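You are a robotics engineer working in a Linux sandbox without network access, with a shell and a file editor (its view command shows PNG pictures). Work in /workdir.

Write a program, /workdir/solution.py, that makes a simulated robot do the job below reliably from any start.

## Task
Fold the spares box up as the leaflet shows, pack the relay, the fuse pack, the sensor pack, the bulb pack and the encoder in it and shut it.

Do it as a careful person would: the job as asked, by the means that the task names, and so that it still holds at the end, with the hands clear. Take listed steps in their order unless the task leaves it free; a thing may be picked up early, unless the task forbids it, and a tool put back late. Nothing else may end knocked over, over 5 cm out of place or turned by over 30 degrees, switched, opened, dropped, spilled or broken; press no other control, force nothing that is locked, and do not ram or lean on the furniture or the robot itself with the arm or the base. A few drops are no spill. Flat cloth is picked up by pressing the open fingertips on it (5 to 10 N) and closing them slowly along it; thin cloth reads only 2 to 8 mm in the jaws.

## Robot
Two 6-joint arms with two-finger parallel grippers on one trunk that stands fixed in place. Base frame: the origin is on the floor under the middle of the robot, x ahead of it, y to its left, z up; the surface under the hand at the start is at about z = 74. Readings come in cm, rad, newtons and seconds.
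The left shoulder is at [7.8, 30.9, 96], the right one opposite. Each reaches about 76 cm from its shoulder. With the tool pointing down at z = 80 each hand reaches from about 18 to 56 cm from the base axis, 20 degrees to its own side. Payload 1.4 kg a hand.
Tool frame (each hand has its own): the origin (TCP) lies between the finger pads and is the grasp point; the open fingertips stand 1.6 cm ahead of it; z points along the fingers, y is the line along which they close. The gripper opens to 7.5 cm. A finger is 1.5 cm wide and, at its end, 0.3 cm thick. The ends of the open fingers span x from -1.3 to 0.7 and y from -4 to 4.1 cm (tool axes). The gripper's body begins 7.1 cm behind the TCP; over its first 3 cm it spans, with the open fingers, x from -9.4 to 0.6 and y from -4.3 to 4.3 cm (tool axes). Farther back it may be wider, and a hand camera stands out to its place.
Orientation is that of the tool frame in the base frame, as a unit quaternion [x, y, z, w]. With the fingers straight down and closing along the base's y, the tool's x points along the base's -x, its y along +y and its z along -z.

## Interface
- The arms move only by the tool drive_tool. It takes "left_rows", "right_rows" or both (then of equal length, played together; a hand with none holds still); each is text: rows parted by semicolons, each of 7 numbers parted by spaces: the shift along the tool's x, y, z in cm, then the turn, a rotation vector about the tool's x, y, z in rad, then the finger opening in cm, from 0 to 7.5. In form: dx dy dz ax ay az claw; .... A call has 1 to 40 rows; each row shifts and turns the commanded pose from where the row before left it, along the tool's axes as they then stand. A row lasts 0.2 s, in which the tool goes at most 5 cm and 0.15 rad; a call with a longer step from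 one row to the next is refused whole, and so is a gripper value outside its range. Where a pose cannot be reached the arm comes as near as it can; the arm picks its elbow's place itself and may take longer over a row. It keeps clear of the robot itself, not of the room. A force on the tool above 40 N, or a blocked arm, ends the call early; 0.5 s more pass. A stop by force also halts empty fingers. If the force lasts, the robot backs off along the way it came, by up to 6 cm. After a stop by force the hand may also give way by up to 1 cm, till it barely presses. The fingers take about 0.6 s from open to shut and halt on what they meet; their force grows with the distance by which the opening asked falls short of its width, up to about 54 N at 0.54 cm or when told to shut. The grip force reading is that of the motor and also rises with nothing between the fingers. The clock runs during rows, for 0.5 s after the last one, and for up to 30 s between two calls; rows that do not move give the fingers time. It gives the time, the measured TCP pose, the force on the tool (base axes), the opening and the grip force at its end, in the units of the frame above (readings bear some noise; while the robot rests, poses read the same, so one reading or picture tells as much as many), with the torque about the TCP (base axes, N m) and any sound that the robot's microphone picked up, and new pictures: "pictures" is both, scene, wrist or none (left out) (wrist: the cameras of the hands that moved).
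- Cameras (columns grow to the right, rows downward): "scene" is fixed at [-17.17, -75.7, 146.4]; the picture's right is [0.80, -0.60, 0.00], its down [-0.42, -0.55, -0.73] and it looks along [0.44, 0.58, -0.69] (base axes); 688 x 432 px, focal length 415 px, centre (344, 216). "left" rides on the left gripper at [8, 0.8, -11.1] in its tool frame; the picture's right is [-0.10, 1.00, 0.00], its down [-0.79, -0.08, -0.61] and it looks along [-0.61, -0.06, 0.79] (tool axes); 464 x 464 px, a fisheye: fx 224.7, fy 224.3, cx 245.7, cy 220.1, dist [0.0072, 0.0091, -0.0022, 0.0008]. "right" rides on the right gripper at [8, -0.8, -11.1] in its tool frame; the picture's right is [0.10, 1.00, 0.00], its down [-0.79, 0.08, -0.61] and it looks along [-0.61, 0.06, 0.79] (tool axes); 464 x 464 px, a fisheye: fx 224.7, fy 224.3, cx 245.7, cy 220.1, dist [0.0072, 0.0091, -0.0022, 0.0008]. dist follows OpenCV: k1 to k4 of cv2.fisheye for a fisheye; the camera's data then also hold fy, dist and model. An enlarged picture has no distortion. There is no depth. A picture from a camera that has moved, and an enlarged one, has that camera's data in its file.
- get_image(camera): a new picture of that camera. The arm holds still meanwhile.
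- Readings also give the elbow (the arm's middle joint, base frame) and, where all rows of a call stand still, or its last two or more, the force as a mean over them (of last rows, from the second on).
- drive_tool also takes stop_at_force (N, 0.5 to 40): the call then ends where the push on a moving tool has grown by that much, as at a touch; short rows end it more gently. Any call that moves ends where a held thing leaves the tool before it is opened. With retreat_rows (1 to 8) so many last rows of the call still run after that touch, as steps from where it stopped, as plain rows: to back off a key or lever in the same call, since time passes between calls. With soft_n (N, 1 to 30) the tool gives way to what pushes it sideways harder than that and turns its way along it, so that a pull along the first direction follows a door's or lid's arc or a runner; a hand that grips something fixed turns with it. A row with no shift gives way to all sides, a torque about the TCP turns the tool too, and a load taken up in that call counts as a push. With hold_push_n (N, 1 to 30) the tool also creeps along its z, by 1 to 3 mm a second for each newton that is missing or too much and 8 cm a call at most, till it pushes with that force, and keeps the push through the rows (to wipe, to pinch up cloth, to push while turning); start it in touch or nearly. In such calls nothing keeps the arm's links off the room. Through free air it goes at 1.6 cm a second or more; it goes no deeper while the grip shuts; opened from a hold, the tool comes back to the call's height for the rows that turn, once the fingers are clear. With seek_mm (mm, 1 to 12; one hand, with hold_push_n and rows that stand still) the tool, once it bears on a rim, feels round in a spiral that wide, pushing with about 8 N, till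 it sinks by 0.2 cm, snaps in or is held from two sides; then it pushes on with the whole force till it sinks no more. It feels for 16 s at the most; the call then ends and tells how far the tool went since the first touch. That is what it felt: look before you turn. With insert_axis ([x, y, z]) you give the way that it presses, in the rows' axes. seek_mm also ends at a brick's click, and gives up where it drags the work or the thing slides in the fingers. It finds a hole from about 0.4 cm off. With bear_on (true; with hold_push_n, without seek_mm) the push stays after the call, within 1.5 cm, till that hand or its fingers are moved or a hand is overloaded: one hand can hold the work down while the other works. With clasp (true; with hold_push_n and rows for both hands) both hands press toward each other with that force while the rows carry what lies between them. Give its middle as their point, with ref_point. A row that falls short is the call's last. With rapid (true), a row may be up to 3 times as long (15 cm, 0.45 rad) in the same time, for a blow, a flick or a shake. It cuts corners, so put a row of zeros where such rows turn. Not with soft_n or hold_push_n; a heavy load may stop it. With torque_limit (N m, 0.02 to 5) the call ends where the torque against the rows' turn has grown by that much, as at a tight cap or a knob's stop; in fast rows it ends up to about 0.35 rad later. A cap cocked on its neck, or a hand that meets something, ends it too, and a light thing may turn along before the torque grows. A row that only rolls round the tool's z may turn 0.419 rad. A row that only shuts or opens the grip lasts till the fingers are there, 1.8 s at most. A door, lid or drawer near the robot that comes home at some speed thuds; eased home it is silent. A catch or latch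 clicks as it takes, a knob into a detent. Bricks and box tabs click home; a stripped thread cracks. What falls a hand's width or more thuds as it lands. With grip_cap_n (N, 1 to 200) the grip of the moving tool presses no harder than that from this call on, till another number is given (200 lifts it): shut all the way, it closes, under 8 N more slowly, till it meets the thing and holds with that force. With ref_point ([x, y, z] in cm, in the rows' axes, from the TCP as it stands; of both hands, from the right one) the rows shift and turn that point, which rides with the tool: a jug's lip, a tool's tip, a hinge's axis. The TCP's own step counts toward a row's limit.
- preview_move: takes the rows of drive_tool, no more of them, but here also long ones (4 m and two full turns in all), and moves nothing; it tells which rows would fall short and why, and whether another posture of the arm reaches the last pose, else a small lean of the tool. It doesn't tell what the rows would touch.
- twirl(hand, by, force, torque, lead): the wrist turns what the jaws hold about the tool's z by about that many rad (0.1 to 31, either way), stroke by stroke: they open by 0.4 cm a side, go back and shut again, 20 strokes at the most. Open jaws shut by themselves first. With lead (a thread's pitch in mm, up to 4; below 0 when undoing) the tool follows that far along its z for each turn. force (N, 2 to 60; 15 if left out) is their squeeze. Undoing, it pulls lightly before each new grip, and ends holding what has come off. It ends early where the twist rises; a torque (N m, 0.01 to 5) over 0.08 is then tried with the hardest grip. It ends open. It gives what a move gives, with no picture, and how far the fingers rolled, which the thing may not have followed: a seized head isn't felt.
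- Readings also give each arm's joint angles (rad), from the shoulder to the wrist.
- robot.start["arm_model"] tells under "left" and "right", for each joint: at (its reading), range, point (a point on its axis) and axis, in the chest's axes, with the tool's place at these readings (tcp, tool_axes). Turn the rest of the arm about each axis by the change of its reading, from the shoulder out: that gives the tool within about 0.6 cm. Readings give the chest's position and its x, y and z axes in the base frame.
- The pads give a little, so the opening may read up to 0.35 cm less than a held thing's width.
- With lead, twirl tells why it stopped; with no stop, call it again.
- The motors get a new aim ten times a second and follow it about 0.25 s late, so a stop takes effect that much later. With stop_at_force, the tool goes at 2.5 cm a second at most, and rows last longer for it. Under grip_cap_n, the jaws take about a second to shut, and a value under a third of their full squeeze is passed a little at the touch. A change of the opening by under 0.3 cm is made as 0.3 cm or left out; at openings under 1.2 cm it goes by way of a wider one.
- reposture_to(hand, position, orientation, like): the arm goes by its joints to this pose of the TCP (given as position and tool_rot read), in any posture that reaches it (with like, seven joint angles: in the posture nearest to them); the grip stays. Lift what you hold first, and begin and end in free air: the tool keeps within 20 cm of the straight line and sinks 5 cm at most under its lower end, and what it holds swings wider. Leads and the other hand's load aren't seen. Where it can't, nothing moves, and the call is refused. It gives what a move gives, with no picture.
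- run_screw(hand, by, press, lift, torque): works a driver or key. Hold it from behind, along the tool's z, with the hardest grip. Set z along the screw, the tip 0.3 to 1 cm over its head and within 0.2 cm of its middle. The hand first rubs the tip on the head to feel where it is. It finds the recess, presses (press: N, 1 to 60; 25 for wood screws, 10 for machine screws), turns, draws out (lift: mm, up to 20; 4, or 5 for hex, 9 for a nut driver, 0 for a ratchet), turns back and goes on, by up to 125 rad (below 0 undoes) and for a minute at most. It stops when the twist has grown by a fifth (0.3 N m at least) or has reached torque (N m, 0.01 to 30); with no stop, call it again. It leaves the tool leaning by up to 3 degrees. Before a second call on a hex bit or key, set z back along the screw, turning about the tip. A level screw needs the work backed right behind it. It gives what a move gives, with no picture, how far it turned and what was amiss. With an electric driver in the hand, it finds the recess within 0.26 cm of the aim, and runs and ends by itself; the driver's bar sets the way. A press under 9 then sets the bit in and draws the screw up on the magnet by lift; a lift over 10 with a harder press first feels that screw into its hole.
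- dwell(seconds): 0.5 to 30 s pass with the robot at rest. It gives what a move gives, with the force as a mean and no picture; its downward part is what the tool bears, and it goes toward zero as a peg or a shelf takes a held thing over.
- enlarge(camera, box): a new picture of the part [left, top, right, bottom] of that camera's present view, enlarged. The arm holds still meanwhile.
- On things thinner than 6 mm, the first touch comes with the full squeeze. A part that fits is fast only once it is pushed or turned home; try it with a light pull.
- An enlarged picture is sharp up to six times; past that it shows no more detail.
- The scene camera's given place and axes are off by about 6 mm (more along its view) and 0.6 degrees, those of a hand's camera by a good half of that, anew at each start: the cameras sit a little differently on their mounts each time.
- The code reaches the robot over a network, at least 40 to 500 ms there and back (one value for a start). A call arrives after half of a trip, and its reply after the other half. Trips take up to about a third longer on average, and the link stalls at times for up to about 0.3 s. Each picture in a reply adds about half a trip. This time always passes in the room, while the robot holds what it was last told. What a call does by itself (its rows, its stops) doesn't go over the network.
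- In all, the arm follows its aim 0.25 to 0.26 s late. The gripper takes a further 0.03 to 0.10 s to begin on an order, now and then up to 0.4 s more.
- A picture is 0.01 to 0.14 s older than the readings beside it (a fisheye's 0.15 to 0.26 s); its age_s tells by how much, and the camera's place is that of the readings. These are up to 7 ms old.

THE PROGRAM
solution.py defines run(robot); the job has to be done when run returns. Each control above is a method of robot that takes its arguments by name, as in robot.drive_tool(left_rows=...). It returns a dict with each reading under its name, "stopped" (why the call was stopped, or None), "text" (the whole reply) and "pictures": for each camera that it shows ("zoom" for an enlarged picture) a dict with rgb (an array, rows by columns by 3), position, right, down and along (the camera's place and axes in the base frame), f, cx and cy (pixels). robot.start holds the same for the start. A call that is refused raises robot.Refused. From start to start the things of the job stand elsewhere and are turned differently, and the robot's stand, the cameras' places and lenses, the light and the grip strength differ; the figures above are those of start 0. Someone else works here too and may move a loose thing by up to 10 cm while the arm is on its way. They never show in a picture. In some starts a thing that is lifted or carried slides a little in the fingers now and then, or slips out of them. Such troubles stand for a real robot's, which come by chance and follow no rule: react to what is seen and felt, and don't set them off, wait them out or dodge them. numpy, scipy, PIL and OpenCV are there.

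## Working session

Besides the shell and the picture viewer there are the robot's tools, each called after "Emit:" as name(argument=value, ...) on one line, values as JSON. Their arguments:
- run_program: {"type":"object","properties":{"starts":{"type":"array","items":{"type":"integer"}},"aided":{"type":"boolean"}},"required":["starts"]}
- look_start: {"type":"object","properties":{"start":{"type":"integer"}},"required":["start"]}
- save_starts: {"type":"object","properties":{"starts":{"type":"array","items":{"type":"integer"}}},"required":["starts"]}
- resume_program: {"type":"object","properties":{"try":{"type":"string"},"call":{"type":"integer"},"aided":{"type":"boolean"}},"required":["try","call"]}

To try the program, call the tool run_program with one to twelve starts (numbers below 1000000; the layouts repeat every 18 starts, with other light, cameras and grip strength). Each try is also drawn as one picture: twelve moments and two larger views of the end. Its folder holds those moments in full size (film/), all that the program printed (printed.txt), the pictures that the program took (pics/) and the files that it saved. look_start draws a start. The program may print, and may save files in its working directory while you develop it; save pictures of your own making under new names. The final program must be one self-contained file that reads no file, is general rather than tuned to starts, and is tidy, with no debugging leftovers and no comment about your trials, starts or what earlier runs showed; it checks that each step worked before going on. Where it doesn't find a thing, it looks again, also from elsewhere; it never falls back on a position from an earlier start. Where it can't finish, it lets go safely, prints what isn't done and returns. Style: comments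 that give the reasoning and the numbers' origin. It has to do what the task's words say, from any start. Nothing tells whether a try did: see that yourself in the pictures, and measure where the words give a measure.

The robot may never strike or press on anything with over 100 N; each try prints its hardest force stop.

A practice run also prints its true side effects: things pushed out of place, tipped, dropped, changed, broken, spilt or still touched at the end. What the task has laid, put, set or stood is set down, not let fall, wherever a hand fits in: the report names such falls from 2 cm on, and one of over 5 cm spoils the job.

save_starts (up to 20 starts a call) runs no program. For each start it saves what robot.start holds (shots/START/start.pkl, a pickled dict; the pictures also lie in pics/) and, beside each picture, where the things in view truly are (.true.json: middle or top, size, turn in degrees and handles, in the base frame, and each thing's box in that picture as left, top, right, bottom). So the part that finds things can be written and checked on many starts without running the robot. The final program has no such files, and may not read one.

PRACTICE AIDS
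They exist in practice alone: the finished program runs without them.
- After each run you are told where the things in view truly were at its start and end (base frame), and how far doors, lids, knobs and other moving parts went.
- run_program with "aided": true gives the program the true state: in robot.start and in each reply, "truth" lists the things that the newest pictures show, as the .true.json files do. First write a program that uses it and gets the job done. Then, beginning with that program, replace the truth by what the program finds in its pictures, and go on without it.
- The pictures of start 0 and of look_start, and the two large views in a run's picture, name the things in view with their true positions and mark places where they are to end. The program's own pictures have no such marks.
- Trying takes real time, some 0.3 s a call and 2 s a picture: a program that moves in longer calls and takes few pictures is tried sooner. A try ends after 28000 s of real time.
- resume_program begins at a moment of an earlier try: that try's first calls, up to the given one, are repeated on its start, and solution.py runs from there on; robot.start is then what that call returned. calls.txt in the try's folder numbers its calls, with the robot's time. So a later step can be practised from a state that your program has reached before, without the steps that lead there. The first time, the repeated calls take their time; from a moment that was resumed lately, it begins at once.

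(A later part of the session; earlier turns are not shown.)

```bash
cd /workdir && cat src/j_job.py
```

```text
# ---------------------------------------------------------------------------------------------------- the job
# A crease that has been bent to some angle springs back to 55 % of what that angle exceeds 14 degrees by, or to 64 %
# if it was held there this long (s). So a wall has to go to about 150 degrees to stand upright by itself.
SETTING = 10
EARS = ["left back ear", "right back ear", "left front ear", "right front ear"]


class Job:
    def __init__(self, robot):
        self.hands = Hands(robot)
        self.planner = Planner(self.hands)
        self.packed = {}                   # the items in the box, by name, with their poses in its frame
        self.tried = (None,)               # the key of the way that was chosen last

    @property
    def box(self):
        return self.hands.box

    def until(self, done, step, review, tries=6):
        """Repeats a step till it is done. When it fails, the hands draw back, `review` looks how things stand, and the
        way that failed counts as dearer from then on."""
        while not done():
            try:
                step()
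            except Failed as failure:
                print("   FAILED", failure)  # dbg
                tries -= 1
                if not tries:
                    raise
                self.planner.spurned.append(self.tried)
                self.hands.withdraw()
                review()

    # ------------------------------------------------------------------------------------------------ looking
    def look(self, h, ranges={}, slack=1.5, rival=None, sure=True):
        """Corrects the box's place, and the angles of the named creases within their ranges, from the hand's picture;
        or takes the angles of `rival`, if they fit better. Returns the view if the box's edges agree with the result
        and, if it has to be `sure`, with no other."""
        view = self.hands.picture(h)
        for slack, least in ((slack, 25), (10, 50)):       # somebody may have moved the box by 10 cm
            box, free = search(view, self.box, slack, ranges), ranges
            if rival:
                other = search(view, self.box.bent(rival), slack, {})
                box, free = max((box, free), (other, {}), key=lambda fit: view.agreement(fit[0], True))
            # Creases that were never touched are flat; the others, and the ears of a standing wall, may have given a little.
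            touched = abs(box.angles) + np.isin(NAMES, EARS) * box.angles[PARENT] > 1
            box, points, bad = refine(view, box, .1, np.where(np.isin(NAMES, ",".join(free).split(",")), 20, np.where(touched, 2, .01)))
            if points and len(points[0]) > least + bad:
                if sure and not decided(view, box, free):
                    return None
                self.hands.box = box
                return view
        return None

    def inspect(self, ranges={}, rival=None, eye=(0, 2, 27)):
        """Looks at the box from a viewpoint near `eye`, and from others if that shows nothing for sure."""
        used, points = [], apply(self.box.base, [(x, y, 3) for x in (-11, 11) for y in (-11, 0, 14)])
        for names, ends in ranges.items():                 # the panels in question count most, wherever they may stand
            name = names.split(",")[-1]
            corners = np.insert(OUTLINE[NAMES.index(name)], 2, 0, 1)
            points = np.vstack([points] + [self.box.bent(dict.fromkeys(names.split(","), a)).point(name, corners) for a in ends])
        for sure in (True, True, False, False):
            h = self.hands.vantage(points, apply(self.box.base, eye), used)
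            view = h and self.look(h, ranges, 3, rival, sure)
            if view:
                return self.notice(view)
            used += [self.hands.arm[h].camera(self.hands.joints(h))[:3, 3]] if h else []
            if not sure:
                ranges = {**{n: (40, 93) for n in SIDES if 40 < self.box[n] and self.box["front"] < 80}, **ranges}
        raise Failed("the box can't be made out")

    def sight(self, views, item, reach=np.inf, least=1.3, anywhere=False):
        """Corrects the item's place if the views show it within `reach` of where it was. Only at first may it be among
        what the map takes for things that have to stay."""
        room, others = self.hands.room, [other.T[:3, 3] for other in self.hands.loose if other is not item]
        others += [apply(self.box.base, other.T[:3, 3]) for other in self.packed.values()]
        T = find_item(views, item.name, self.box, lambda p: (norm(p - item.T[:3, 3]) < reach and lookup(room.inland, p) > -1 and
                                                             (anywhere or lookup(room.to_things, p) > 0) and all(norm(p - o) > 2.5 for o in others)), least)
        if T is not None:                  # of the headings that look alike, the one nearest to the old one is kept
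            change = wrapped(2 * (heading(T) - heading(item.T))) / 2 * (item.name != "encoder")
            item.T = pose(turn(Z, heading(item.T) + change), T[:3, 3])
        return T is not None

    def notice(self, view):
        """Keeps track of loose items that happen to be in plain sight, since somebody may move them."""
        for item in self.hands.loose:
            before = item.T
            if norm(before[:3, 3] - view.T[:3, 3]) < 45 and self.sight([view], item, 12, 1.45):
                if norm(item.T[:3, 3] - before[:3, 3]) < 2 or np.isfinite(self.box.hit(view.T[:3, 3], unit(item.T[None, :3, 3] - view.T[:3, 3]))).any():
                    item.T = before

    def seek(self, item, anywhere=False):
        """Looks for an item from over its last place, and then all over the table. Returns the views."""
        hands, last, views = self.hands, item.T[:3, 3], []
        places = GRID[10::36, 10::36].reshape(-1, 3)
        places = places[lookup(hands.room.inland, places) > 3]
        for place in [last, last, *places[np.argsort(norm(places - last))]]:
            h = hands.vantage(place + 7 * np.array([X, -X, Y, -Y]), place + 26 * Z, [view.T[:3, 3] for view in views])
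            views += [hands.picture(h)] if h else []
            if h and self.sight(views[-1:], item, least=1.3 if anywhere or item.name == "encoder" else 1.1, anywhere=anywhere):
                return views
        raise Failed("the %s is not in sight" % item.name)

    def take_stock(self):
        hands = self.hands
        views = survey(hands)
        for name in SIZES:
            item = Item(name, pose(p=apply(self.box.base, -20 * Y)))
            if not self.sight(views, item, anywhere=True):
                views += self.seek(item, anywhere=True)
            hands.loose.append(item)
        hands.room = Room(views, self.box, hands.loose)

    # ------------------------------------------------------------------------------------------------ getting there
    def plan(self, ways, holders=list):
        """A way for the step and one to hold the box for it. If there is no good one as things lie, the box is first
        drawn to a better place, and items that are in the way are carried off."""
        hands, planner = self.hands, self.planner
        for final in (False, False, False, True):
            choices = ways(), holders()
            here = planner.choose(*choices, self.box.base[None], litter=hands.litter())
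            # A way with upright hands, well inside their reach, costs about 3, and so does such a holder.
            safe = here and planner.footing(self.box.base) > planner.FOOTING
            if final or safe and here.cost < 4.5 + 3 * bool(here.holder):
                break
            bases, effort, grip = planner.places()
            there = planner.choose(*choices, bases, effort, allowed=lambda place: not place or grip(place))
            if not there or safe and here.cost < there.cost + 1:
                break
            goal, drawer = bases[there.place], grip(there.place) if there.place else None
            print("  plan: here %s there %.1f" % (here and round(here.cost, 1), there.cost), there.way.key)  # dbg
            self.clear([(w, goal) for w in (there.way, there.holder, drawer) if w] + [(drawer, self.box.base)] * bool(drawer),
                       planner.sweep(goal) if drawer else NOTHING)
            if drawer:
                self.draw(drawer, goal)
        if not here:
            raise Failed("the hands can't get to the box")
        self.tried = here.way.key
        print(here.way.key, here.holder and here.holder.key, "cost %.1f" % here.cost)  # dbg
        return here.way, here.holder

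    def hover(self, way, base, claw=None, alone=False):
        """Takes the hand to the first pose of its way. Tells whether that was far."""
        hands, h = self.hands, way.hand
        goal, claw = hands.arm[h].solve(base @ way.poses[0]), way.openings[0] if claw is None else claw
        far = norm(goal - hands.joints(h))
        if far > .05 or abs(claw - hands.claw[h]) > .1:
            hands.travel(h, goal, claw, alone, **{} if hands.carrier else {"grip_cap_n": 200})
        return far > .45

    def approach(self, way, second=None):
        """Brings the hand over its work, and the other hand over the `second` way's, and makes sure by a look that
        the box is still where these ways fit."""
        hands, ways = self.hands, [way, second] if second else [way]
        for again in (False, True):
            if not second:
                hands.park(OTHER[way.hand])
            far = [self.hover(w, self.box.base, alone=w is second) for w in ways]
            if again or not any(far):
                return
            before, view = self.box.base, self.look(way.hand) or second and self.look(second.hand)
            self.notice(view) if view else self.inspect()
            if any(np.isinf(self.planner.costs([w], self.box.base[None], 0)) or self.planner.gap(w, self.box.base, hands.litter()) < -.8 for w in ways):
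                raise Failed("the box or an item has been moved")
            if view and norm(self.box.base[:3, 3] - before[:3, 3]) < 1.5:
                return

    def bear(self, h, T, point, force, aside=np.zeros(3)):
        """Sets the hand down on the card before it pushes: the aim for a push lies well to one side of the spot.
        Returns the force that it bears with."""
        # The force is reckoned from the motors, so friction and a fast ramp can take it to the robot's limit of 40 N.
        for share in (1, .8, .65):
            push = np.outer([0, 0, .3, 1], aside) - np.outer([2, 2, .6 * force, force], share * Z)
            if not self.hands.follow(h, [T] * 4, push=(push, point), step=1.2):
                return share * force
        raise Failed("the %s hand can't bear on the card" % h)

    def grasp(self, way):
        """Comes down astride a wall and shuts on it."""
        self.hands.settle(way.hand, self.box.base @ way.poses[1])
        self.hands.follow(way.hand, self.box.base @ blend(way.poses[1], way.poses[2], [.3, .6, 1, 1]), [3.5, 2, 0, 0], still=2)
        if not .1 < self.hands.opening(way.hand) < (1.5 if way.name == "front" else .7):
            raise Failed("the %s is not between the fingers" % way.name)

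    def let_go(self, way):
        hands, base = self.hands, self.box.base
        if isinstance(way, Hold):
            # The locked front leaves a side 3 degrees of play, and one that leans in would catch the lid's wing.
            last = way.leant if hands.clicks >= 2 else way.poses[2]
            hands.follow(way.hand, base @ [last, last, last], [0, 0, 1.5], step=2.5)
        hands.follow(way.hand, base @ way.poses[1::-1], way.openings[1::-1], step=3)

    def draw(self, way, goal):
        """Draws the box to `goal` by one of its walls, held 0.4 cm high so that the hand can't press it on the table."""
        hands, h, self.tried = self.hands, way.hand, way.key
        print("draw", way.key, goal[:2, 3], "%.0f" % heading(goal))  # dbg
        before = self.box.base
        self.approach(way)
        base = self.box.base
        if norm(base[:3, 3] - before[:3, 3]) > 2 or cdist(hands.litter()[:, :2], self.planner.sweep(goal)[len(FACE):, :2]).min(initial=9) < .3:
            raise Failed("the box or an item has been moved")
        self.grasp(way)
        if not hands.follow(h, raised(blend(base, goal, np.linspace(0, 1, 7)) @ way.poses[2], .4), step=1.5):
            hands.settle(h, goal @ way.poses[2])
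        hands.box = Box(hands.pose(h) @ inv(way.poses[2]), self.box.angles).flat()
        self.let_go(way)
        self.look(h, slack=3) or self.inspect()

    def both(self, ways, holders):
        """Plans a step for two hands, brings them to their places, and holds the box down with one of them."""
        hands = self.hands
        way, holder = self.plan(ways, holders)
        if holder is None:
            self.approach(way)
            return way, holder
        self.approach(holder, way)
        if isinstance(holder, Hold):
            self.grasp(holder)
            self.bear(holder.hand, self.box.base @ holder.poses[2], TIP, holder.force)
        else:
            # On the narrow top of the front wall, a push toward the lid keeps the fingers from sliding off outward.
            high = holder.stands[0, 2] > 1
            hands.settle(holder.hand, self.box.base @ raised(holder.poses[1], 1), within=.15 if high else .4)
            self.bear(holder.hand, self.box.base @ raised(holder.poses[1], -.2), holder.point, holder.force, 2.5 * high * self.box.base[:3, 1])
            print("     holder at", apply(inv(self.box.base) @ hands.pose(holder.hand), holder.point))  # dbg
        self.look(way.hand)
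        return way, holder

    def shove(self, way, first, last, stride, most, tries=4):
        """Pushes along the way's path against a crease. The arm yields by about 1 cm for every 2 N, so it goes by
        strides, and after each the push is corrected, by `most` N at most, for what the fingertip is off. Returns the
        angle that the tip has got to."""
        hands, h, base = self.hands, way.hand, self.box.base
        tips = apply(base @ way.path, way.points)
        goal, reached, forward, aside = first, first, 0.0, np.zeros(3)
        for _ in range(3 * (last - first) // stride + tries):
            part = np.r_[goal + 3:min(reached + stride, last):3, max(goal, min(reached + stride, last))]
            goal, ahead = part[-1], rotate(base, way.ahead[part])
            push = rotate(base, way.pushes[part]) + forward * ahead + aside
            if hands.follow(h, base @ way.path[part], way.claws[part], (push, way.points[part]), step=1.5):
                raise Failed("the %s hand was stopped at the %s" % (h, way.name))
            tip = apply(hands.pose(h), way.points[goal])
            reached = max(reached, norm(tips[:goal + 1] - tip).argmin())
            lag, off = (tips[goal] - tip) @ ahead[-1], tips[reached] - tip
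            off -= off @ ahead[-1] * ahead[-1]
            forward, aside = np.clip(forward + 1.2 * lag, -5, most), np.clip(aside + off, -4, 4)
            print("    goal %.0f at %.0f lag %.1f off" % (way.angles[goal], way.angles[reached], lag), (tip - tips[goal]) @ base[:3, :3], "fw %.1f op %.1f g%.0f" % (forward, hands.opening(h), hands.now[h + "_gripper_force"]))  # dbg
< truncated lines 250-446 >
...--------- the items
    def carry(self, item, way, turned, goal, boxed=False):
        """Takes the item up and sets it down at `goal`, which moves along with the box if `boxed`."""
        hands, h, self.tried = self.hands, way.hand, way.key
        print("carry", item.name, way.key, item.T[:2, 3], "->", goal[:2, 3])  # dbg
        before = item.T
        hands.park(OTHER[h])
        self.hover(way, before @ turned)
        if not self.sight([hands.picture(h)], item, 13, 1.1):
            self.seek(item)
            hands.park(OTHER[h])
        source = item.T @ turned
        print("   seen off by", (inv(before) @ item.T)[:2, 3], "%.0f" % heading(inv(before) @ item.T), hands.robot.item(item))  # dbg
        if np.isinf(self.planner.costs([way], source[None], -3)) or self.planner.gap(way, source, hands.litter(item), self.box) < -.5:
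            raise Failed("the %s has been moved" % item.name)
        if norm(hands.pose(h)[:3, 3] - (source @ way.poses[0])[:3, 3]) > 2.5:
            self.hover(way, source)
        hands.settle(h, source @ way.poses[1])
        hands.follow(h, source @ way.poses[2], push=(-Z, TIP), step=1.5)
        if apply(hands.pose(h), TIP)[2] > apply(source @ way.poses[2], TIP)[2] + 1:
            raise Failed("a finger has landed on the %s" % item.name)
        hands.play(h, hands.aim[h], 0, still=1, grip_cap_n=20)
        width = hands.opening(h)
        print("   width %.2f" % width, "tip", apply(inv(source) @ hands.pose(h), TIP))  # dbg
        hands.loose.remove(item)
        hands.carrier = h
        try:
            held = lambda: hands.opening(h) > 1.2
            if held():
                hands.follow(h, source @ way.poses[[1, 0]], step=2.5)
            if held():
                self.hover(way, goal, 0)
            if held() and boxed:
                slot = inv(self.box.base) @ goal
                self.look(h)
                goal = self.box.base @ slot
            if held():
                hands.settle(h, goal @ way.poses[1], within=.3)
                hands.follow(h, raised(goal @ way.poses[2], -.1), push=(-2 * Z, TIP), step=1.5)
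            if not held():
                raise Failed("the %s is not in the fingers" % item.name)
            if apply(hands.pose(h), TIP)[2] > apply(goal @ way.poses[2], TIP)[2] + 1.5:
                raise Failed("the %s has met something on its way down" % item.name)
            hands.play(h, hands.aim[h], hands.opening(h) + 1.1, still=2)
            hands.carrier = None
        finally:
            under = hands.pose(h) @ inv(way.poses[2])
            item.T = pose(turn(Z, heading(under)), [*under[:2, 3], TABLE])
            hands.loose.append(item)
        hands.follow(h, goal @ way.poses[[1, 0]], step=2.5)
        hands.play(h, hands.aim[h], OPEN, grip_cap_n=200)
        # In the box, a wall or another item may hide it; there it can only lie where the fingers have let it go.
        if not self.sight([hands.picture(h)], item, 4, 1.1) and not boxed:
            self.seek(item)
        print("   put off by", (inv(goal) @ item.T)[:2, 3], hands.robot.item(item))  # dbg

    def rake(self, item):
        hands = self.hands
        cloud = np.vstack([self.box.cloud(), hands.litter(item)])
        # It goes 9 cm, best toward x = 42, the middle of the hands' reach, and to where there is room round it.
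        shifts = 9 * turn(Z, np.arange(0, 360, 20.0))[:, 0]
        path = apply(item.T, shifts * np.array([.5, 1])[:, None, None])
        room = np.minimum(hands.room.gap(path), cKDTree(cloud).query(path)[0]) - item.size[0] / 2
        worth = np.minimum(room[1], 5) - abs(path[1, :, 0] - 42)
        ways = [way for k in np.argsort(-worth) if room[:, k].min() > 1
                for way in self.planner.ranked(combinations(Rake, hands.arm, item, shifts[k], **Rake.CHOICES), item.T, 2)[:40]]
        # The balls that wrap the hand are a little generous, so a tight way is better than none.
        way = next((way for least in (.6, 0, -.6) for way in ways if self.planner.gap(way, item.T, hands.litter(item), self.box) > least), None)
        if way is None:
            raise Failed("the %s is out of reach" % item.name)
        h, self.tried, before = way.hand, way.key, item.T
        print("rake", item.name, way.key, item.T[:2, 3])  # dbg
        hands.park(OTHER[h])
        self.hover(way, item.T)
        self.sight([hands.picture(h)], item, 13, 1.1)
        if norm(item.T[:3, 3] - before[:3, 3]) > 3:
            raise Failed("the %s has been moved" % item.name)
        before = item.T
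        print("   ", hands.robot.item(item))  # dbg
        hands.settle(h, before @ raised(way.poses[1], 1.2))
        self.bear(h, before @ way.poses[1], way.point, way.force)
        hands.follow(h, before @ blend(way.poses[1], way.poses[2], [.25, .5, .75, 1]), push=(-way.force * Z, way.point), step=1)
        hands.follow(h, before @ way.poses[2:], step=2)
        item.T = before @ pose(p=way.shift)
        self.sight([hands.picture(h)], item, 13, 1.1) or self.seek(item)
        print("   ", hands.robot.item(item))  # dbg
        if norm(item.T[:3, 3] - before[:3, 3]) < 2:
            raise Failed("the %s does not come along" % item.name)

    def clear(self, uses, ground):
        """Carries items off that lie on this ground, or in the way of the hands in these uses (way, place of the box)."""
        balls = [self.hands.arm[way.hand].balls(self.hands.arm[way.hand].solve(base @ way.poses), way.openings) for way, base in uses]
        centres = np.vstack([ground] + [c.reshape(-1, 3) for c, _ in balls])
        radii = np.concatenate([np.ones(len(ground))] + [np.tile(r, len(c)) for c, r in balls])
        zone = centres[centres[:, 2] - radii < TABLE + 4]
        todo = lambda: [item for item in self.hands.loose if (cdist(item.cloud(), centres) - radii).min() < 1]
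        moving = []

        def once():
            for item in todo():
                found = self.planner.transfer(item, *self.planner.spots(item, zone))
                if found:
                    moving.append(item)
                    return self.carry(item, *found)
            for item in todo():
                item.bother += 3
            raise Failed("the %s can't be got out of the way" % todo()[0].name)

        self.until(lambda: not todo() or len(moving) > 8, once, lambda: self.seek(moving[-1]) if moving else None, 3)

    def slots(self, item):
        """The free ones of six places in the box, as poses in its frame. Items lie lengthwise from its front to its
        back, clear of where the lid's flap (y below -6.2) and its wings come down."""
        poses = pose(turn(Z, [[90], [-90]]), [(x, y, CARD / 2) for x in (-5, 0, 5) for y in (item.size[0] / 2 - 5.7, 6.9 - item.size[0] / 2)]).reshape(-1, 4, 4)
        taken = np.vstack([other.cloud() for other in self.packed.values()] + [apply(inv(self.box.base), self.hands.litter(item))])
        return poses[[cdist(apply(T, item.points)[:, :2], taken[:, :2]).min(initial=9) > .8 for T in poses]]

    def inside(self, item):
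        return (abs(apply(inv(self.box.base), item.cloud())[:, :2] - (0, .7)) < (9.3, 7.7)).all()

    def stow(self, item):
        item.T = inv(self.box.base) @ item.T
        self.hands.loose.remove(item)
        self.packed[item.name] = item

    def pack(self):
        hands, planner, moving = self.hands, self.planner, []

        def once():
            moving.append(hands.loose[0])
            if len(moving) > 25:
                raise Failed("the %s does not get into the box" % moving[-1].name)
            for item in sorted(hands.loose, key=lambda item: -item.size[0]):
                found = planner.transfer(item, self.box.base @ self.slots(item), boxed=True)
                if found:
                    moving[-1] = item
                    self.carry(item, *found, boxed=True)
                    if not self.inside(item):
                        raise Failed("the %s does not lie in the box" % item.name)
                    return self.stow(item)
                if self.inside(item):          # it has slipped into the box, to where no grip fits
                    return self.stow(item)
            # No grip suits both an item and the box: the item goes by way of a place where one does, or is raked to one.
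            item = moving[-1]
            found = planner.by_way(item, self.box.base @ self.slots(item))
            self.carry(item, *found) if found else self.rake(item)

        self.until(lambda: not hands.loose, once, lambda: (self.inspect(), self.seek(moving[-1])), 10)

    # ------------------------------------------------------------------------------------------------ the lid
    def edge(self):
        """Where the middle of the lid's front edge is, in the box's frame."""
        return apply(inv(self.box.base), self.box.point("lid", PIVOT[NAMES.index("flap")]))

    def raise_lid(self):
        """Leaves the lid's edge high enough for a finger to get under it, with the hand clear of the table."""
        hands, review = self.hands, lambda: self.inspect({"back": (0, 45)}, eye=(14, 10, 26))

        def once():
            way, holder = self.both(lambda: combinations(Raise, self.box, name=["flap", "right wing", "left wing"], station=[-2, 0, 2], **Astride.CHOICES),
                                    lambda: self.planner.grips(force=16.0, height=2.9, stations=(-4, -2)))
            h, base = way.hand, self.box.base
            self.grasp(way)
            self.shove(way, 0, len(way.path) - 1, 12, 8)
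            hands.wait(SETTING)
            hands.follow(h, base @ way.rest, step=1.5)
            here = hands.pose(h)
            hands.follow(h, [here, here, here @ pose(p=-7 * Z)], [3, 5, 5], step=2)
            hands.box = self.box.bent({"back": 22})
            self.let_go(holder)
            review()
            if self.edge()[2] < 4.8:
                raise Failed("the lid does not stay up")

        self.until(lambda: self.edge()[2] >= 4.8, once, review)

    def shutting(self):
        """The ways to shut the lid, and to hold the box for that by the top of its front wall."""
        ways = lambda: combinations(Shut, self.box, station=[-2.5, 0, 2.5], tilt=[-42, -34, -26], **Astride.CHOICES)
        return ways, lambda: self.pins([(x, -7.82, 4.85) for x in (-2.5, 0, 2.5)], 10) if ways()[0].shared else []

    def tuck(self, way):
        """Once it bears on the front wall, the flap won't slide. So the inner finger pushes it in while it hangs free,
        and the outer one then lowers the lid; if that sinks past its landing, the flap is behind the wall."""
        hands, h, base = self.hands, way.hand, self.box.base
        for opening in (4.4, 3.7, 3):
            openings = np.linspace(hands.claw[h], opening, 3)
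            hands.follow(h, base @ [way.tuck(way.NEAR + up, claw) for up, claw in enumerate(openings)], openings, step=1, still=2, grip_cap_n=12)
            self.tell(way, "pushed %.1f" % opening)  # dbg
            hands.follow(h, base @ way.tuck(way.LANDS + 3, opening), opening, (-3 * Z, way.finger(opening, 1)), step=1, still=2)
            self.tell(way, "lowered")  # dbg
            if apply(inv(base) @ hands.pose(h), way.finger(hands.opening(h), 1))[2] < way.tips[np.searchsorted(way.angles, way.LANDS), 2] - .15:
                break
        else:
            raise Failed("the lid's flap does not go in")
        opening = max(hands.opening(h) + 1.2, 5.6)
        hands.follow(h, base @ way.tuck(way.LANDS + 3, opening), opening, (-3 * Z, way.finger(opening, 1)), step=1)
        # The lid is pressed home, and forward, since the push on its flap has leant the back wall out.
        for lid, down, forward in ((84, 2, 0), (90, 2, 0), (90, 7, 2), (90, 12, 3)):
            hands.follow(h, base @ way.path[np.searchsorted(way.angles, lid)], OPEN, (-down * Z - forward * base[:3, 1], way.finger(OPEN, 1)), step=1, still=1)
            self.tell(way, "pressed %d" % down)  # dbg
        hands.wait(SETTING)
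        hands.follow(h, base @ [raised(way.path[-1], up) for up in (0, 2, 8)], step=1.5, grip_cap_n=200)

    def shut(self):
        hands, shut = self.hands, lambda: self.edge()[1] < -6 and self.edge()[2] < 5.9
        review = lambda: self.inspect({"back": (10, 92), "lid": (0, 92)}, {"back": 90, "lid": 90}, (15, -6, 24))

        def once():
            way, holder = self.both(*self.shutting())
            h, (alone, near) = way.hand, np.searchsorted(way.angles, [way.ALONE, way.NEAR])
            if holder:
                self.push_up(way)
                if self.shove(way, way.bent, alone, 12, 6) < way.ALONE - 5:
                    raise Failed("the lid's wings do not go in")
                hands.box = self.box.bent({"back": 90, "lid": way.ALONE, EARS[0]: 90, EARS[1]: 90})
                self.let_go(holder)
                hands.follow(holder.hand, self.box.base @ holder.poses[0] @ pose(p=-6 * Z), step=3)
                hands.travel(holder.hand, PARKED[holder.hand], alone=True)
                self.look(h, {"lid": (35, 65)}, 2)
            else:
                hands.settle(h, self.box.base @ way.path[0])
            self.shove(way, alone if holder else 0, near, 6, 3, tries=1)
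            hands.box = self.box.bent({"back": 90, "lid": way.NEAR})
            for _ in range(2):
                self.look(h, {"lid": (40, 90)}, 1)
                if self.box["back,lid"] < 90 + way.NEAR - 12:
                    raise Failed("the lid does not go down")
                hands.settle(h, self.box.base @ way.tuck(way.NEAR, OPEN), within=.2)
            self.tell(way, "tilted")  # dbg
            self.tuck(way)
            hands.box = self.box.bent({"back": 90, "lid": 90})
            review()
            if not shut():
                raise Failed("the lid does not stay shut")

        self.until(shut, once, review)

    def steps(self):
        """The leaflet's steps in their order, with the packing before the last."""
        return [("finding the blank and the items", self.take_stock),
                ("folding the sides up", lambda: self.fold(dict.fromkeys(SIDES, (80, 149)))),
                ("turning the ears in", self.fold_ears),
                ("raising the front wall and locking it over the ears", self.close_front),
                # Under 85 degrees a wing catches on its side's top. The flap is left lower, to rub on the front wall and hold the lid.
                ("folding the lid's wings and flap up", lambda: self.fold({"right wing": (87, 155), "left wing": (87, 155), "flap": (78, 147)})),
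                ("raising the lid", self.raise_lid),
                # With the box already where the lid can be shut, it need not be drawn about full.
                ("packing the items", lambda: (self.plan(*self.shutting()), self.pack())),
                ("shutting the lid", self.shut)]
```

```bash
cd /workdir && sed -n 228,448p src/j_job.py
```

```text
        self.look(way.hand)
        return way, holder

    def shove(self, way, first, last, stride, most, tries=4):
        """Pushes along the way's path against a crease. The arm yields by about 1 cm for every 2 N, so it goes by
        strides, and after each the push is corrected, by `most` N at most, for what the fingertip is off. Returns the
        angle that the tip has got to."""
        hands, h, base = self.hands, way.hand, self.box.base
        tips = apply(base @ way.path, way.points)
        goal, reached, forward, aside = first, first, 0.0, np.zeros(3)
        for _ in range(3 * (last - first) // stride + tries):
            part = np.r_[goal + 3:min(reached + stride, last):3, max(goal, min(reached + stride, last))]
            goal, ahead = part[-1], rotate(base, way.ahead[part])
            push = rotate(base, way.pushes[part]) + forward * ahead + aside
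            if hands.follow(h, base @ way.path[part], way.claws[part], (push, way.points[part]), step=1.5):
                raise Failed("the %s hand was stopped at the %s" % (h, way.name))
            tip = apply(hands.pose(h), way.points[goal])
            reached = max(reached, norm(tips[:goal + 1] - tip).argmin())
            lag, off = (tips[goal] - tip) @ ahead[-1], tips[reached] - tip
            off -= off @ ahead[-1] * ahead[-1]
            forward, aside = np.clip(forward + 1.2 * lag, -5, most), np.clip(aside + off, -4, 4)
            print("    goal %.0f at %.0f lag %.1f off" % (way.angles[goal], way.angles[reached], lag), (tip - tips[goal]) @ base[:3, :3], "fw %.1f op %.1f g%.0f" % (forward, hands.opening(h), hands.now[h + "_gripper_force"]))  # dbg
            if goal == last and lag < .3:
                break
        return way.angles[reached]

    def push_up(self, way):
        """Gets a fingertip under a panel's raised edge and pushes till its wall stands."""
        h, base, rise = way.hand, self.box.base, np.r_[0:way.bent:3, way.bent]
        self.hands.settle(h, base @ raised(way.poses[1], .7), within=.25)
        push = rotate(base, way.pushes[rise])
        self.hands.follow(h, base @ way.poses[1], push=(-way.touch * Z, way.points[0]), still=1)
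        self.hands.follow(h, base @ way.path[0], way.claws[0], (push[0] - way.touch * Z, way.points[0]), step=1.5, still=1)
        if way.name == "front": self.tell(way, "under")  # dbg
        if self.hands.follow(h, base @ way.path[rise], way.claws[rise], (push, TIP), step=1.5):
            raise Failed("the %s hand was stopped at the %s wall" % (h, way.name))
        self.tell(way, "up")  # dbg

    # ------------------------------------------------------------------------------------------------ walls and ears
    def pin(self, way, force, tilt, opening, claw=None, on=-1, **options):
        """Tilts and closes the hand while its inner finger pins the card where it is. The push bears on the point
        `on`, from -1 at the inner finger to 1 at the outer one."""
        tilt, opening = np.broadcast_arrays(np.atleast_1d(tilt), opening)
        # With both tips down the push is shared; it passes to the inner one as the outer one rises.
        point = way.finger(opening, np.interp(tilt, [-2, 3], [-.6, -1]) + on + 1)
        return self.hands.follow(way.hand, self.box.base @ way.at(tilt, opening, -way.inset, -.4), opening if claw is None else claw,
                                 (-force * Z, point), step=1.2, **options)

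    def lift(self, way, force):
        """A flap that lies too flat to get behind is taken up by friction: the outer pad presses on its edge with 12 N,
        and the hand tilts and closes so that the pad follows the edge's arc."""
        hands, length, angle = self.hands, way.length, way.angle
        touch = way.inset + length * cos(angle)
        for force in force * np.array([.92, .8, .7]):      # the pad's first touch jolts the force toward the robot's limit
            if not (self.pin(way, force, way.level, touch + .1, still=1) or self.pin(way, force, way.level, touch, touch - 1, still=3, grip_cap_n=12)):
                break
        self.tell(way, "edge %.2f" % touch)  # dbg
        inset = np.clip(hands.opening(way.hand) + .1 - length * cos(angle), way.inset - .6, way.inset + .6)
        a = np.arange(angle + 4, 80, 4)
        x, z, up = length * cos(a) + inset, length * sin(a) - CARD / 2, length * sin(angle) - CARD / 2
        opening = np.sqrt(x * x + z * z - up * up)
        tilt = atan(z, x) - atan(up, opening)
        return self.pin(way, force, tilt[tilt < way.tilt], opening[tilt < way.tilt], opening[tilt < way.tilt] - .9)

    def hook(self, way, force, last):
        """The outer finger closes on a raised flap till it stands, then climbs its back and bends it over to `last`."""
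        a, level = np.linspace(80, last, 10), np.arange(OPEN, way.inset + .9, -.5)
        r = np.interp(a, [80, 130], [1, min(way.length - 1.3, (way.inset * sin(way.tilt) - .1) / sin(140 - way.tilt))])
        x, z = r * cos(a) + CARD * sin(a) + way.inset, r * sin(a) - CARD * cos(a) - CARD / 2
        tilt, opening = np.minimum(np.r_[0 * level, atan(z, x)], way.tilt), np.r_[level, np.maximum(np.hypot(x, z), 1.3)]
        return self.pin(way, force, tilt, opening, on=np.interp(np.r_[0 * level, a], [135, 165], [-1, -.55]), grip_cap_n=15, still=1)

    def fold(self, goals, stations=(-5, -2.5, 0, 2.5, 5), tilts=(49, 42, 35, 28)):
        """Folds flaps up, pass by pass. `goals` has for each the angle that it is to stay at, and the one that it is
        bent to. A flap that falls short again and again is bent farther each time, and in the end may stay a little lower."""
        hands, short, least = self.hands, Counter(), {name: goal[0] for name, goal in goals.items()}
        creases = {name: "top,inner" if name == "top" else name for name in goals}
        todo = lambda: [n for n in goals if self.box[creases[n]] < least[n]]
        ranges = lambda name: {creases[name]: (0, 30 if name == "top" else 95)}
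        review = lambda name: self.inspect(ranges(name), eye=(0, 20 * ("flap" in goals), 27))

        def once():
            way, _ = self.plan(lambda: [way for n in todo() for way in combinations(
                Fold, self.box, name=[n], station=[s * (.6 if "wing" in n else 1) for s in stations], tilt=tilts, **Astride.CHOICES)])
            h, hooks, (enough, last) = way.hand, way.angle >= way.HOOKS, goals[way.name]
            self.approach(way)
            hands.settle(h, self.box.base @ way.at(-2, OPEN, -way.inset, 1), within=.15)
            force = self.bear(h, self.box.base @ way.at(way.level, OPEN, -way.inset, -.4), way.finger(OPEN, -.6), way.force)
            stopped = self.hook(way, force, last + 4 * min(short[way.name], 2)) if hooks else self.lift(way, force)
            if stopped:
                hands.play(h, hands.aim[h], OPEN, still=2)
            else:
                self.tell(way, "bent")  # dbg
                hands.wait(SETTING if hooks or way.name == "top" else 3)
            # The hand opens with a light hold on the card, and rises straight off it so as not to drag it along.
            along = rotate(inv(self.box.base @ way.frame), hands.pose(h)[:3, 2])
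            tilt = atan(along[0], -along[2])
            if not stopped:
                self.pin(way, 10, tilt, np.linspace(hands.opening(h), OPEN, 4)[1:])
            away = [*way.at([tilt, tilt, tilt, tilt / 2], OPEN, -way.inset, [.15, 1.5, 3, 7]), way.poses[-1] if hooks else way.at(-2, OPEN, -way.inset, 7)]
            hands.follow(h, self.box.base @ away, OPEN)
            self.look(h, ranges(way.name), 3) or review(way.name)
            short[way.name] += enough - 14 < way.angle
            least[way.name] = enough - 2 * np.clip(short[way.name] - 1, 0, 3)
            if way.name not in todo():
                least[way.name] = enough - 6       # from now on only a knock counts, not the scatter of the pictures
            elif self.box[way.creases] < way.angle + 2:
                raise Failed("the %s does not stay up" % way.name)

        # Work on one flap may knock another down, so they are all looked at again at the end.
        for names in ([], goals if len(goals) > 1 else []):
            for name in names:
                review(name)
            self.until(lambda: not todo(), once, lambda: review(self.tried[1] if self.tried[0] == "Fold" else todo()[0]), 12)

    def pins(self, spots, force):
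        return combinations(Press, self.hands.arm, self.box.base, force, spot=spots, **Press.CHOICES)

    def fold_ears(self):
        hands, todo = self.hands, lambda: [n for n in EARS if self.box[n] < 73]
        # The box is pinned by its base, or by a panel that still lies flat.
        spots = [(x, y, CARD / 2) for x in (-4, 0, 4) for y in (-4, 0, 4)] + [(0, y, CARD / 2) for y in (-10.5, 10.5, 17)]

        def once():
            way, holder = self.both(lambda: combinations(Poke, self.box, name=todo(), **Poke.CHOICES), lambda: self.pins(spots, 18))
            h, base, back = way.hand, self.box.base, np.flatnonzero(way.angles >= 63)[::-3]
            hands.settle(h, base @ way.path[0])
            self.shove(way, 0, len(way.path) - 1, 12, 8)
            hands.wait(SETTING)
            hands.follow(h, base @ way.path[back], push=(rotate(base, way.pushes[back]) * np.linspace(.6, 0, len(back))[:, None], END), step=2)
            hands.follow(h, base @ way.poses[-1])
            self.let_go(holder)
            hands.box = self.box.bent({way.name: 82})
            self.inspect({way.name: (0, 95), NAMES[PARENT[NAMES.index(way.name)]]: (60, 93)})
            if way.name in todo():
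                raise Failed("the %s does not stay in" % way.name)

        self.until(lambda: not todo(), once, lambda: self.inspect({n: (0, 95) for n in todo()}), 8)

    # ------------------------------------------------------------------------------------------------ the front
    def straighten(self, name):
        """A crease's friction holds a wall anywhere within some 7 degrees; after a pinch it stands at the upper end."""
        found = self.planner.choose(self.planner.grips([name]), [], self.box.base[None], litter=self.hands.litter())
        if found:
            self.approach(found.way)
            self.grasp(found.way)
            self.let_go(found.way)
            self.hands.box = self.box.bent({name: self.box[name] + 4})

    def rock(self, way):
        """The tabs meet the base 20 degrees early. Tilted outward, the inner pad draws the wall up and over. Upright
        again, so that it does not jam, a light grip then slides to the wall's foot and drags the tabs into their slots."""
        hands, h, base = self.hands, way.hand, self.box.base

        def squeeze(tilt, height, down, grip):
            hands.follow(h, base @ way.at(tilt, 0, -.34, height), 0, (3 * base[:3, 1] - down * Z, TIP), step=2, still=3, grip_cap_n=grip)
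            self.tell(way, "squeeze %d %.1f %d %d" % (tilt, height, down, grip))  # dbg
            if hands.opening(h) < .3:
                raise Failed("the front wall is not between the fingers")

        for stage in ((-8, 1.6, 0, 200), (0, 1.6, 0, 200), (0, .5, 20, 10), (0, .5, 20, 6), (0, .5, 14, 40), (8, .5, 14, 40)):
            if hands.clicks < 2:
                squeeze(*stage)
        squeeze(0, .8, 0, 20)
        hands.follow(h, hands.pose(h), 5, still=3)
        hands.follow(h, raised(hands.pose(h), 9), grip_cap_n=200)

    def roll(self):
        """The front ears stop the front wall at upright only if a side wall stands true, so the other hand grips one."""
        tilts = [-50] if self.box["front"] < 20 else [-50, -42, -34]       # only a flat hand gets under a low edge
        choices = (lambda: combinations(Roll, self.box, station=[-2, 0, 2], tilt=tilts, **Astride.CHOICES),
                   lambda: self.planner.grips(force=18.0))
        self.plan(*choices)
        for name in SIDES:
            if self.box[name] < 82:
                self.straighten(name)
        way, holder = self.both(*choices)
        self.hands.clicks = 0
        self.push_up(way)
        if self.shove(way, way.bent, len(way.path) - 7, 7, 12) < 145:
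            raise Failed("the inner wall does not go down")
        self.rock(way)
        self.let_go(holder)

    def seat(self):
        """Presses on the rolled wall's top till its tabs click home."""
        hands = self.hands
        way, _ = self.both(lambda: combinations(Seat, hand=HANDS, station=[-4, 0, 4], sign=[1, -1], lean=[-20, 0, 20]), list)
        hands.settle(way.hand, self.box.base @ raised(way.poses[1], 1), within=.2)
        for force in (8, 16, 24):
            if hands.clicks < 2:
                hands.follow(way.hand, [self.box.base @ raised(way.poses[1], -.3)] * 2, push=(-force * Z, TIP), step=1.2)
        self.let_go(way)

    def close_front(self):
        hands, presses = self.hands, []
        rolled = dict.fromkeys(FRONT[:3] + SIDES + EARS[2:], 90)
        review = lambda: self.inspect({"front": (0, 72), "top,inner": (0, 66)}, rolled, (0, -8, 26))

        def once():
            if self.box["front"] < 80:
                if self.box["front"] + self.box["top,inner"] < 19:     # a slight bend lets a finger under the strip's edge
                    self.fold({"top": (23, 0)}, (-1, 0, 1), (49, 42))
                self.roll()
            elif len(presses) % 2 == 0:
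                way, _ = self.both(lambda: combinations(Hold, name=["front"], station=[-2, 0, 2], force=[18.0], **Astride.CHOICES), list)
                presses.append(way)
                self.grasp(way)
                self.rock(way)
            else:
                presses.append(self.seat())
                self.planner.spurned.append(self.tried)
            review()
            if self.box["front"] < 80:
                raise Failed("the front wall springs open")

        self.until(lambda: self.box["front"] >= 80 and (hands.clicks >= 2 or len(presses) > 5), once, review, 8)

    # ------------------------------------------------------------------------------------------------ the items
    def carry(self, item, way, turned, goal, boxed=False):
        """Takes the item up and sets it down at `goal`, which moves along with the box if `boxed`."""
```

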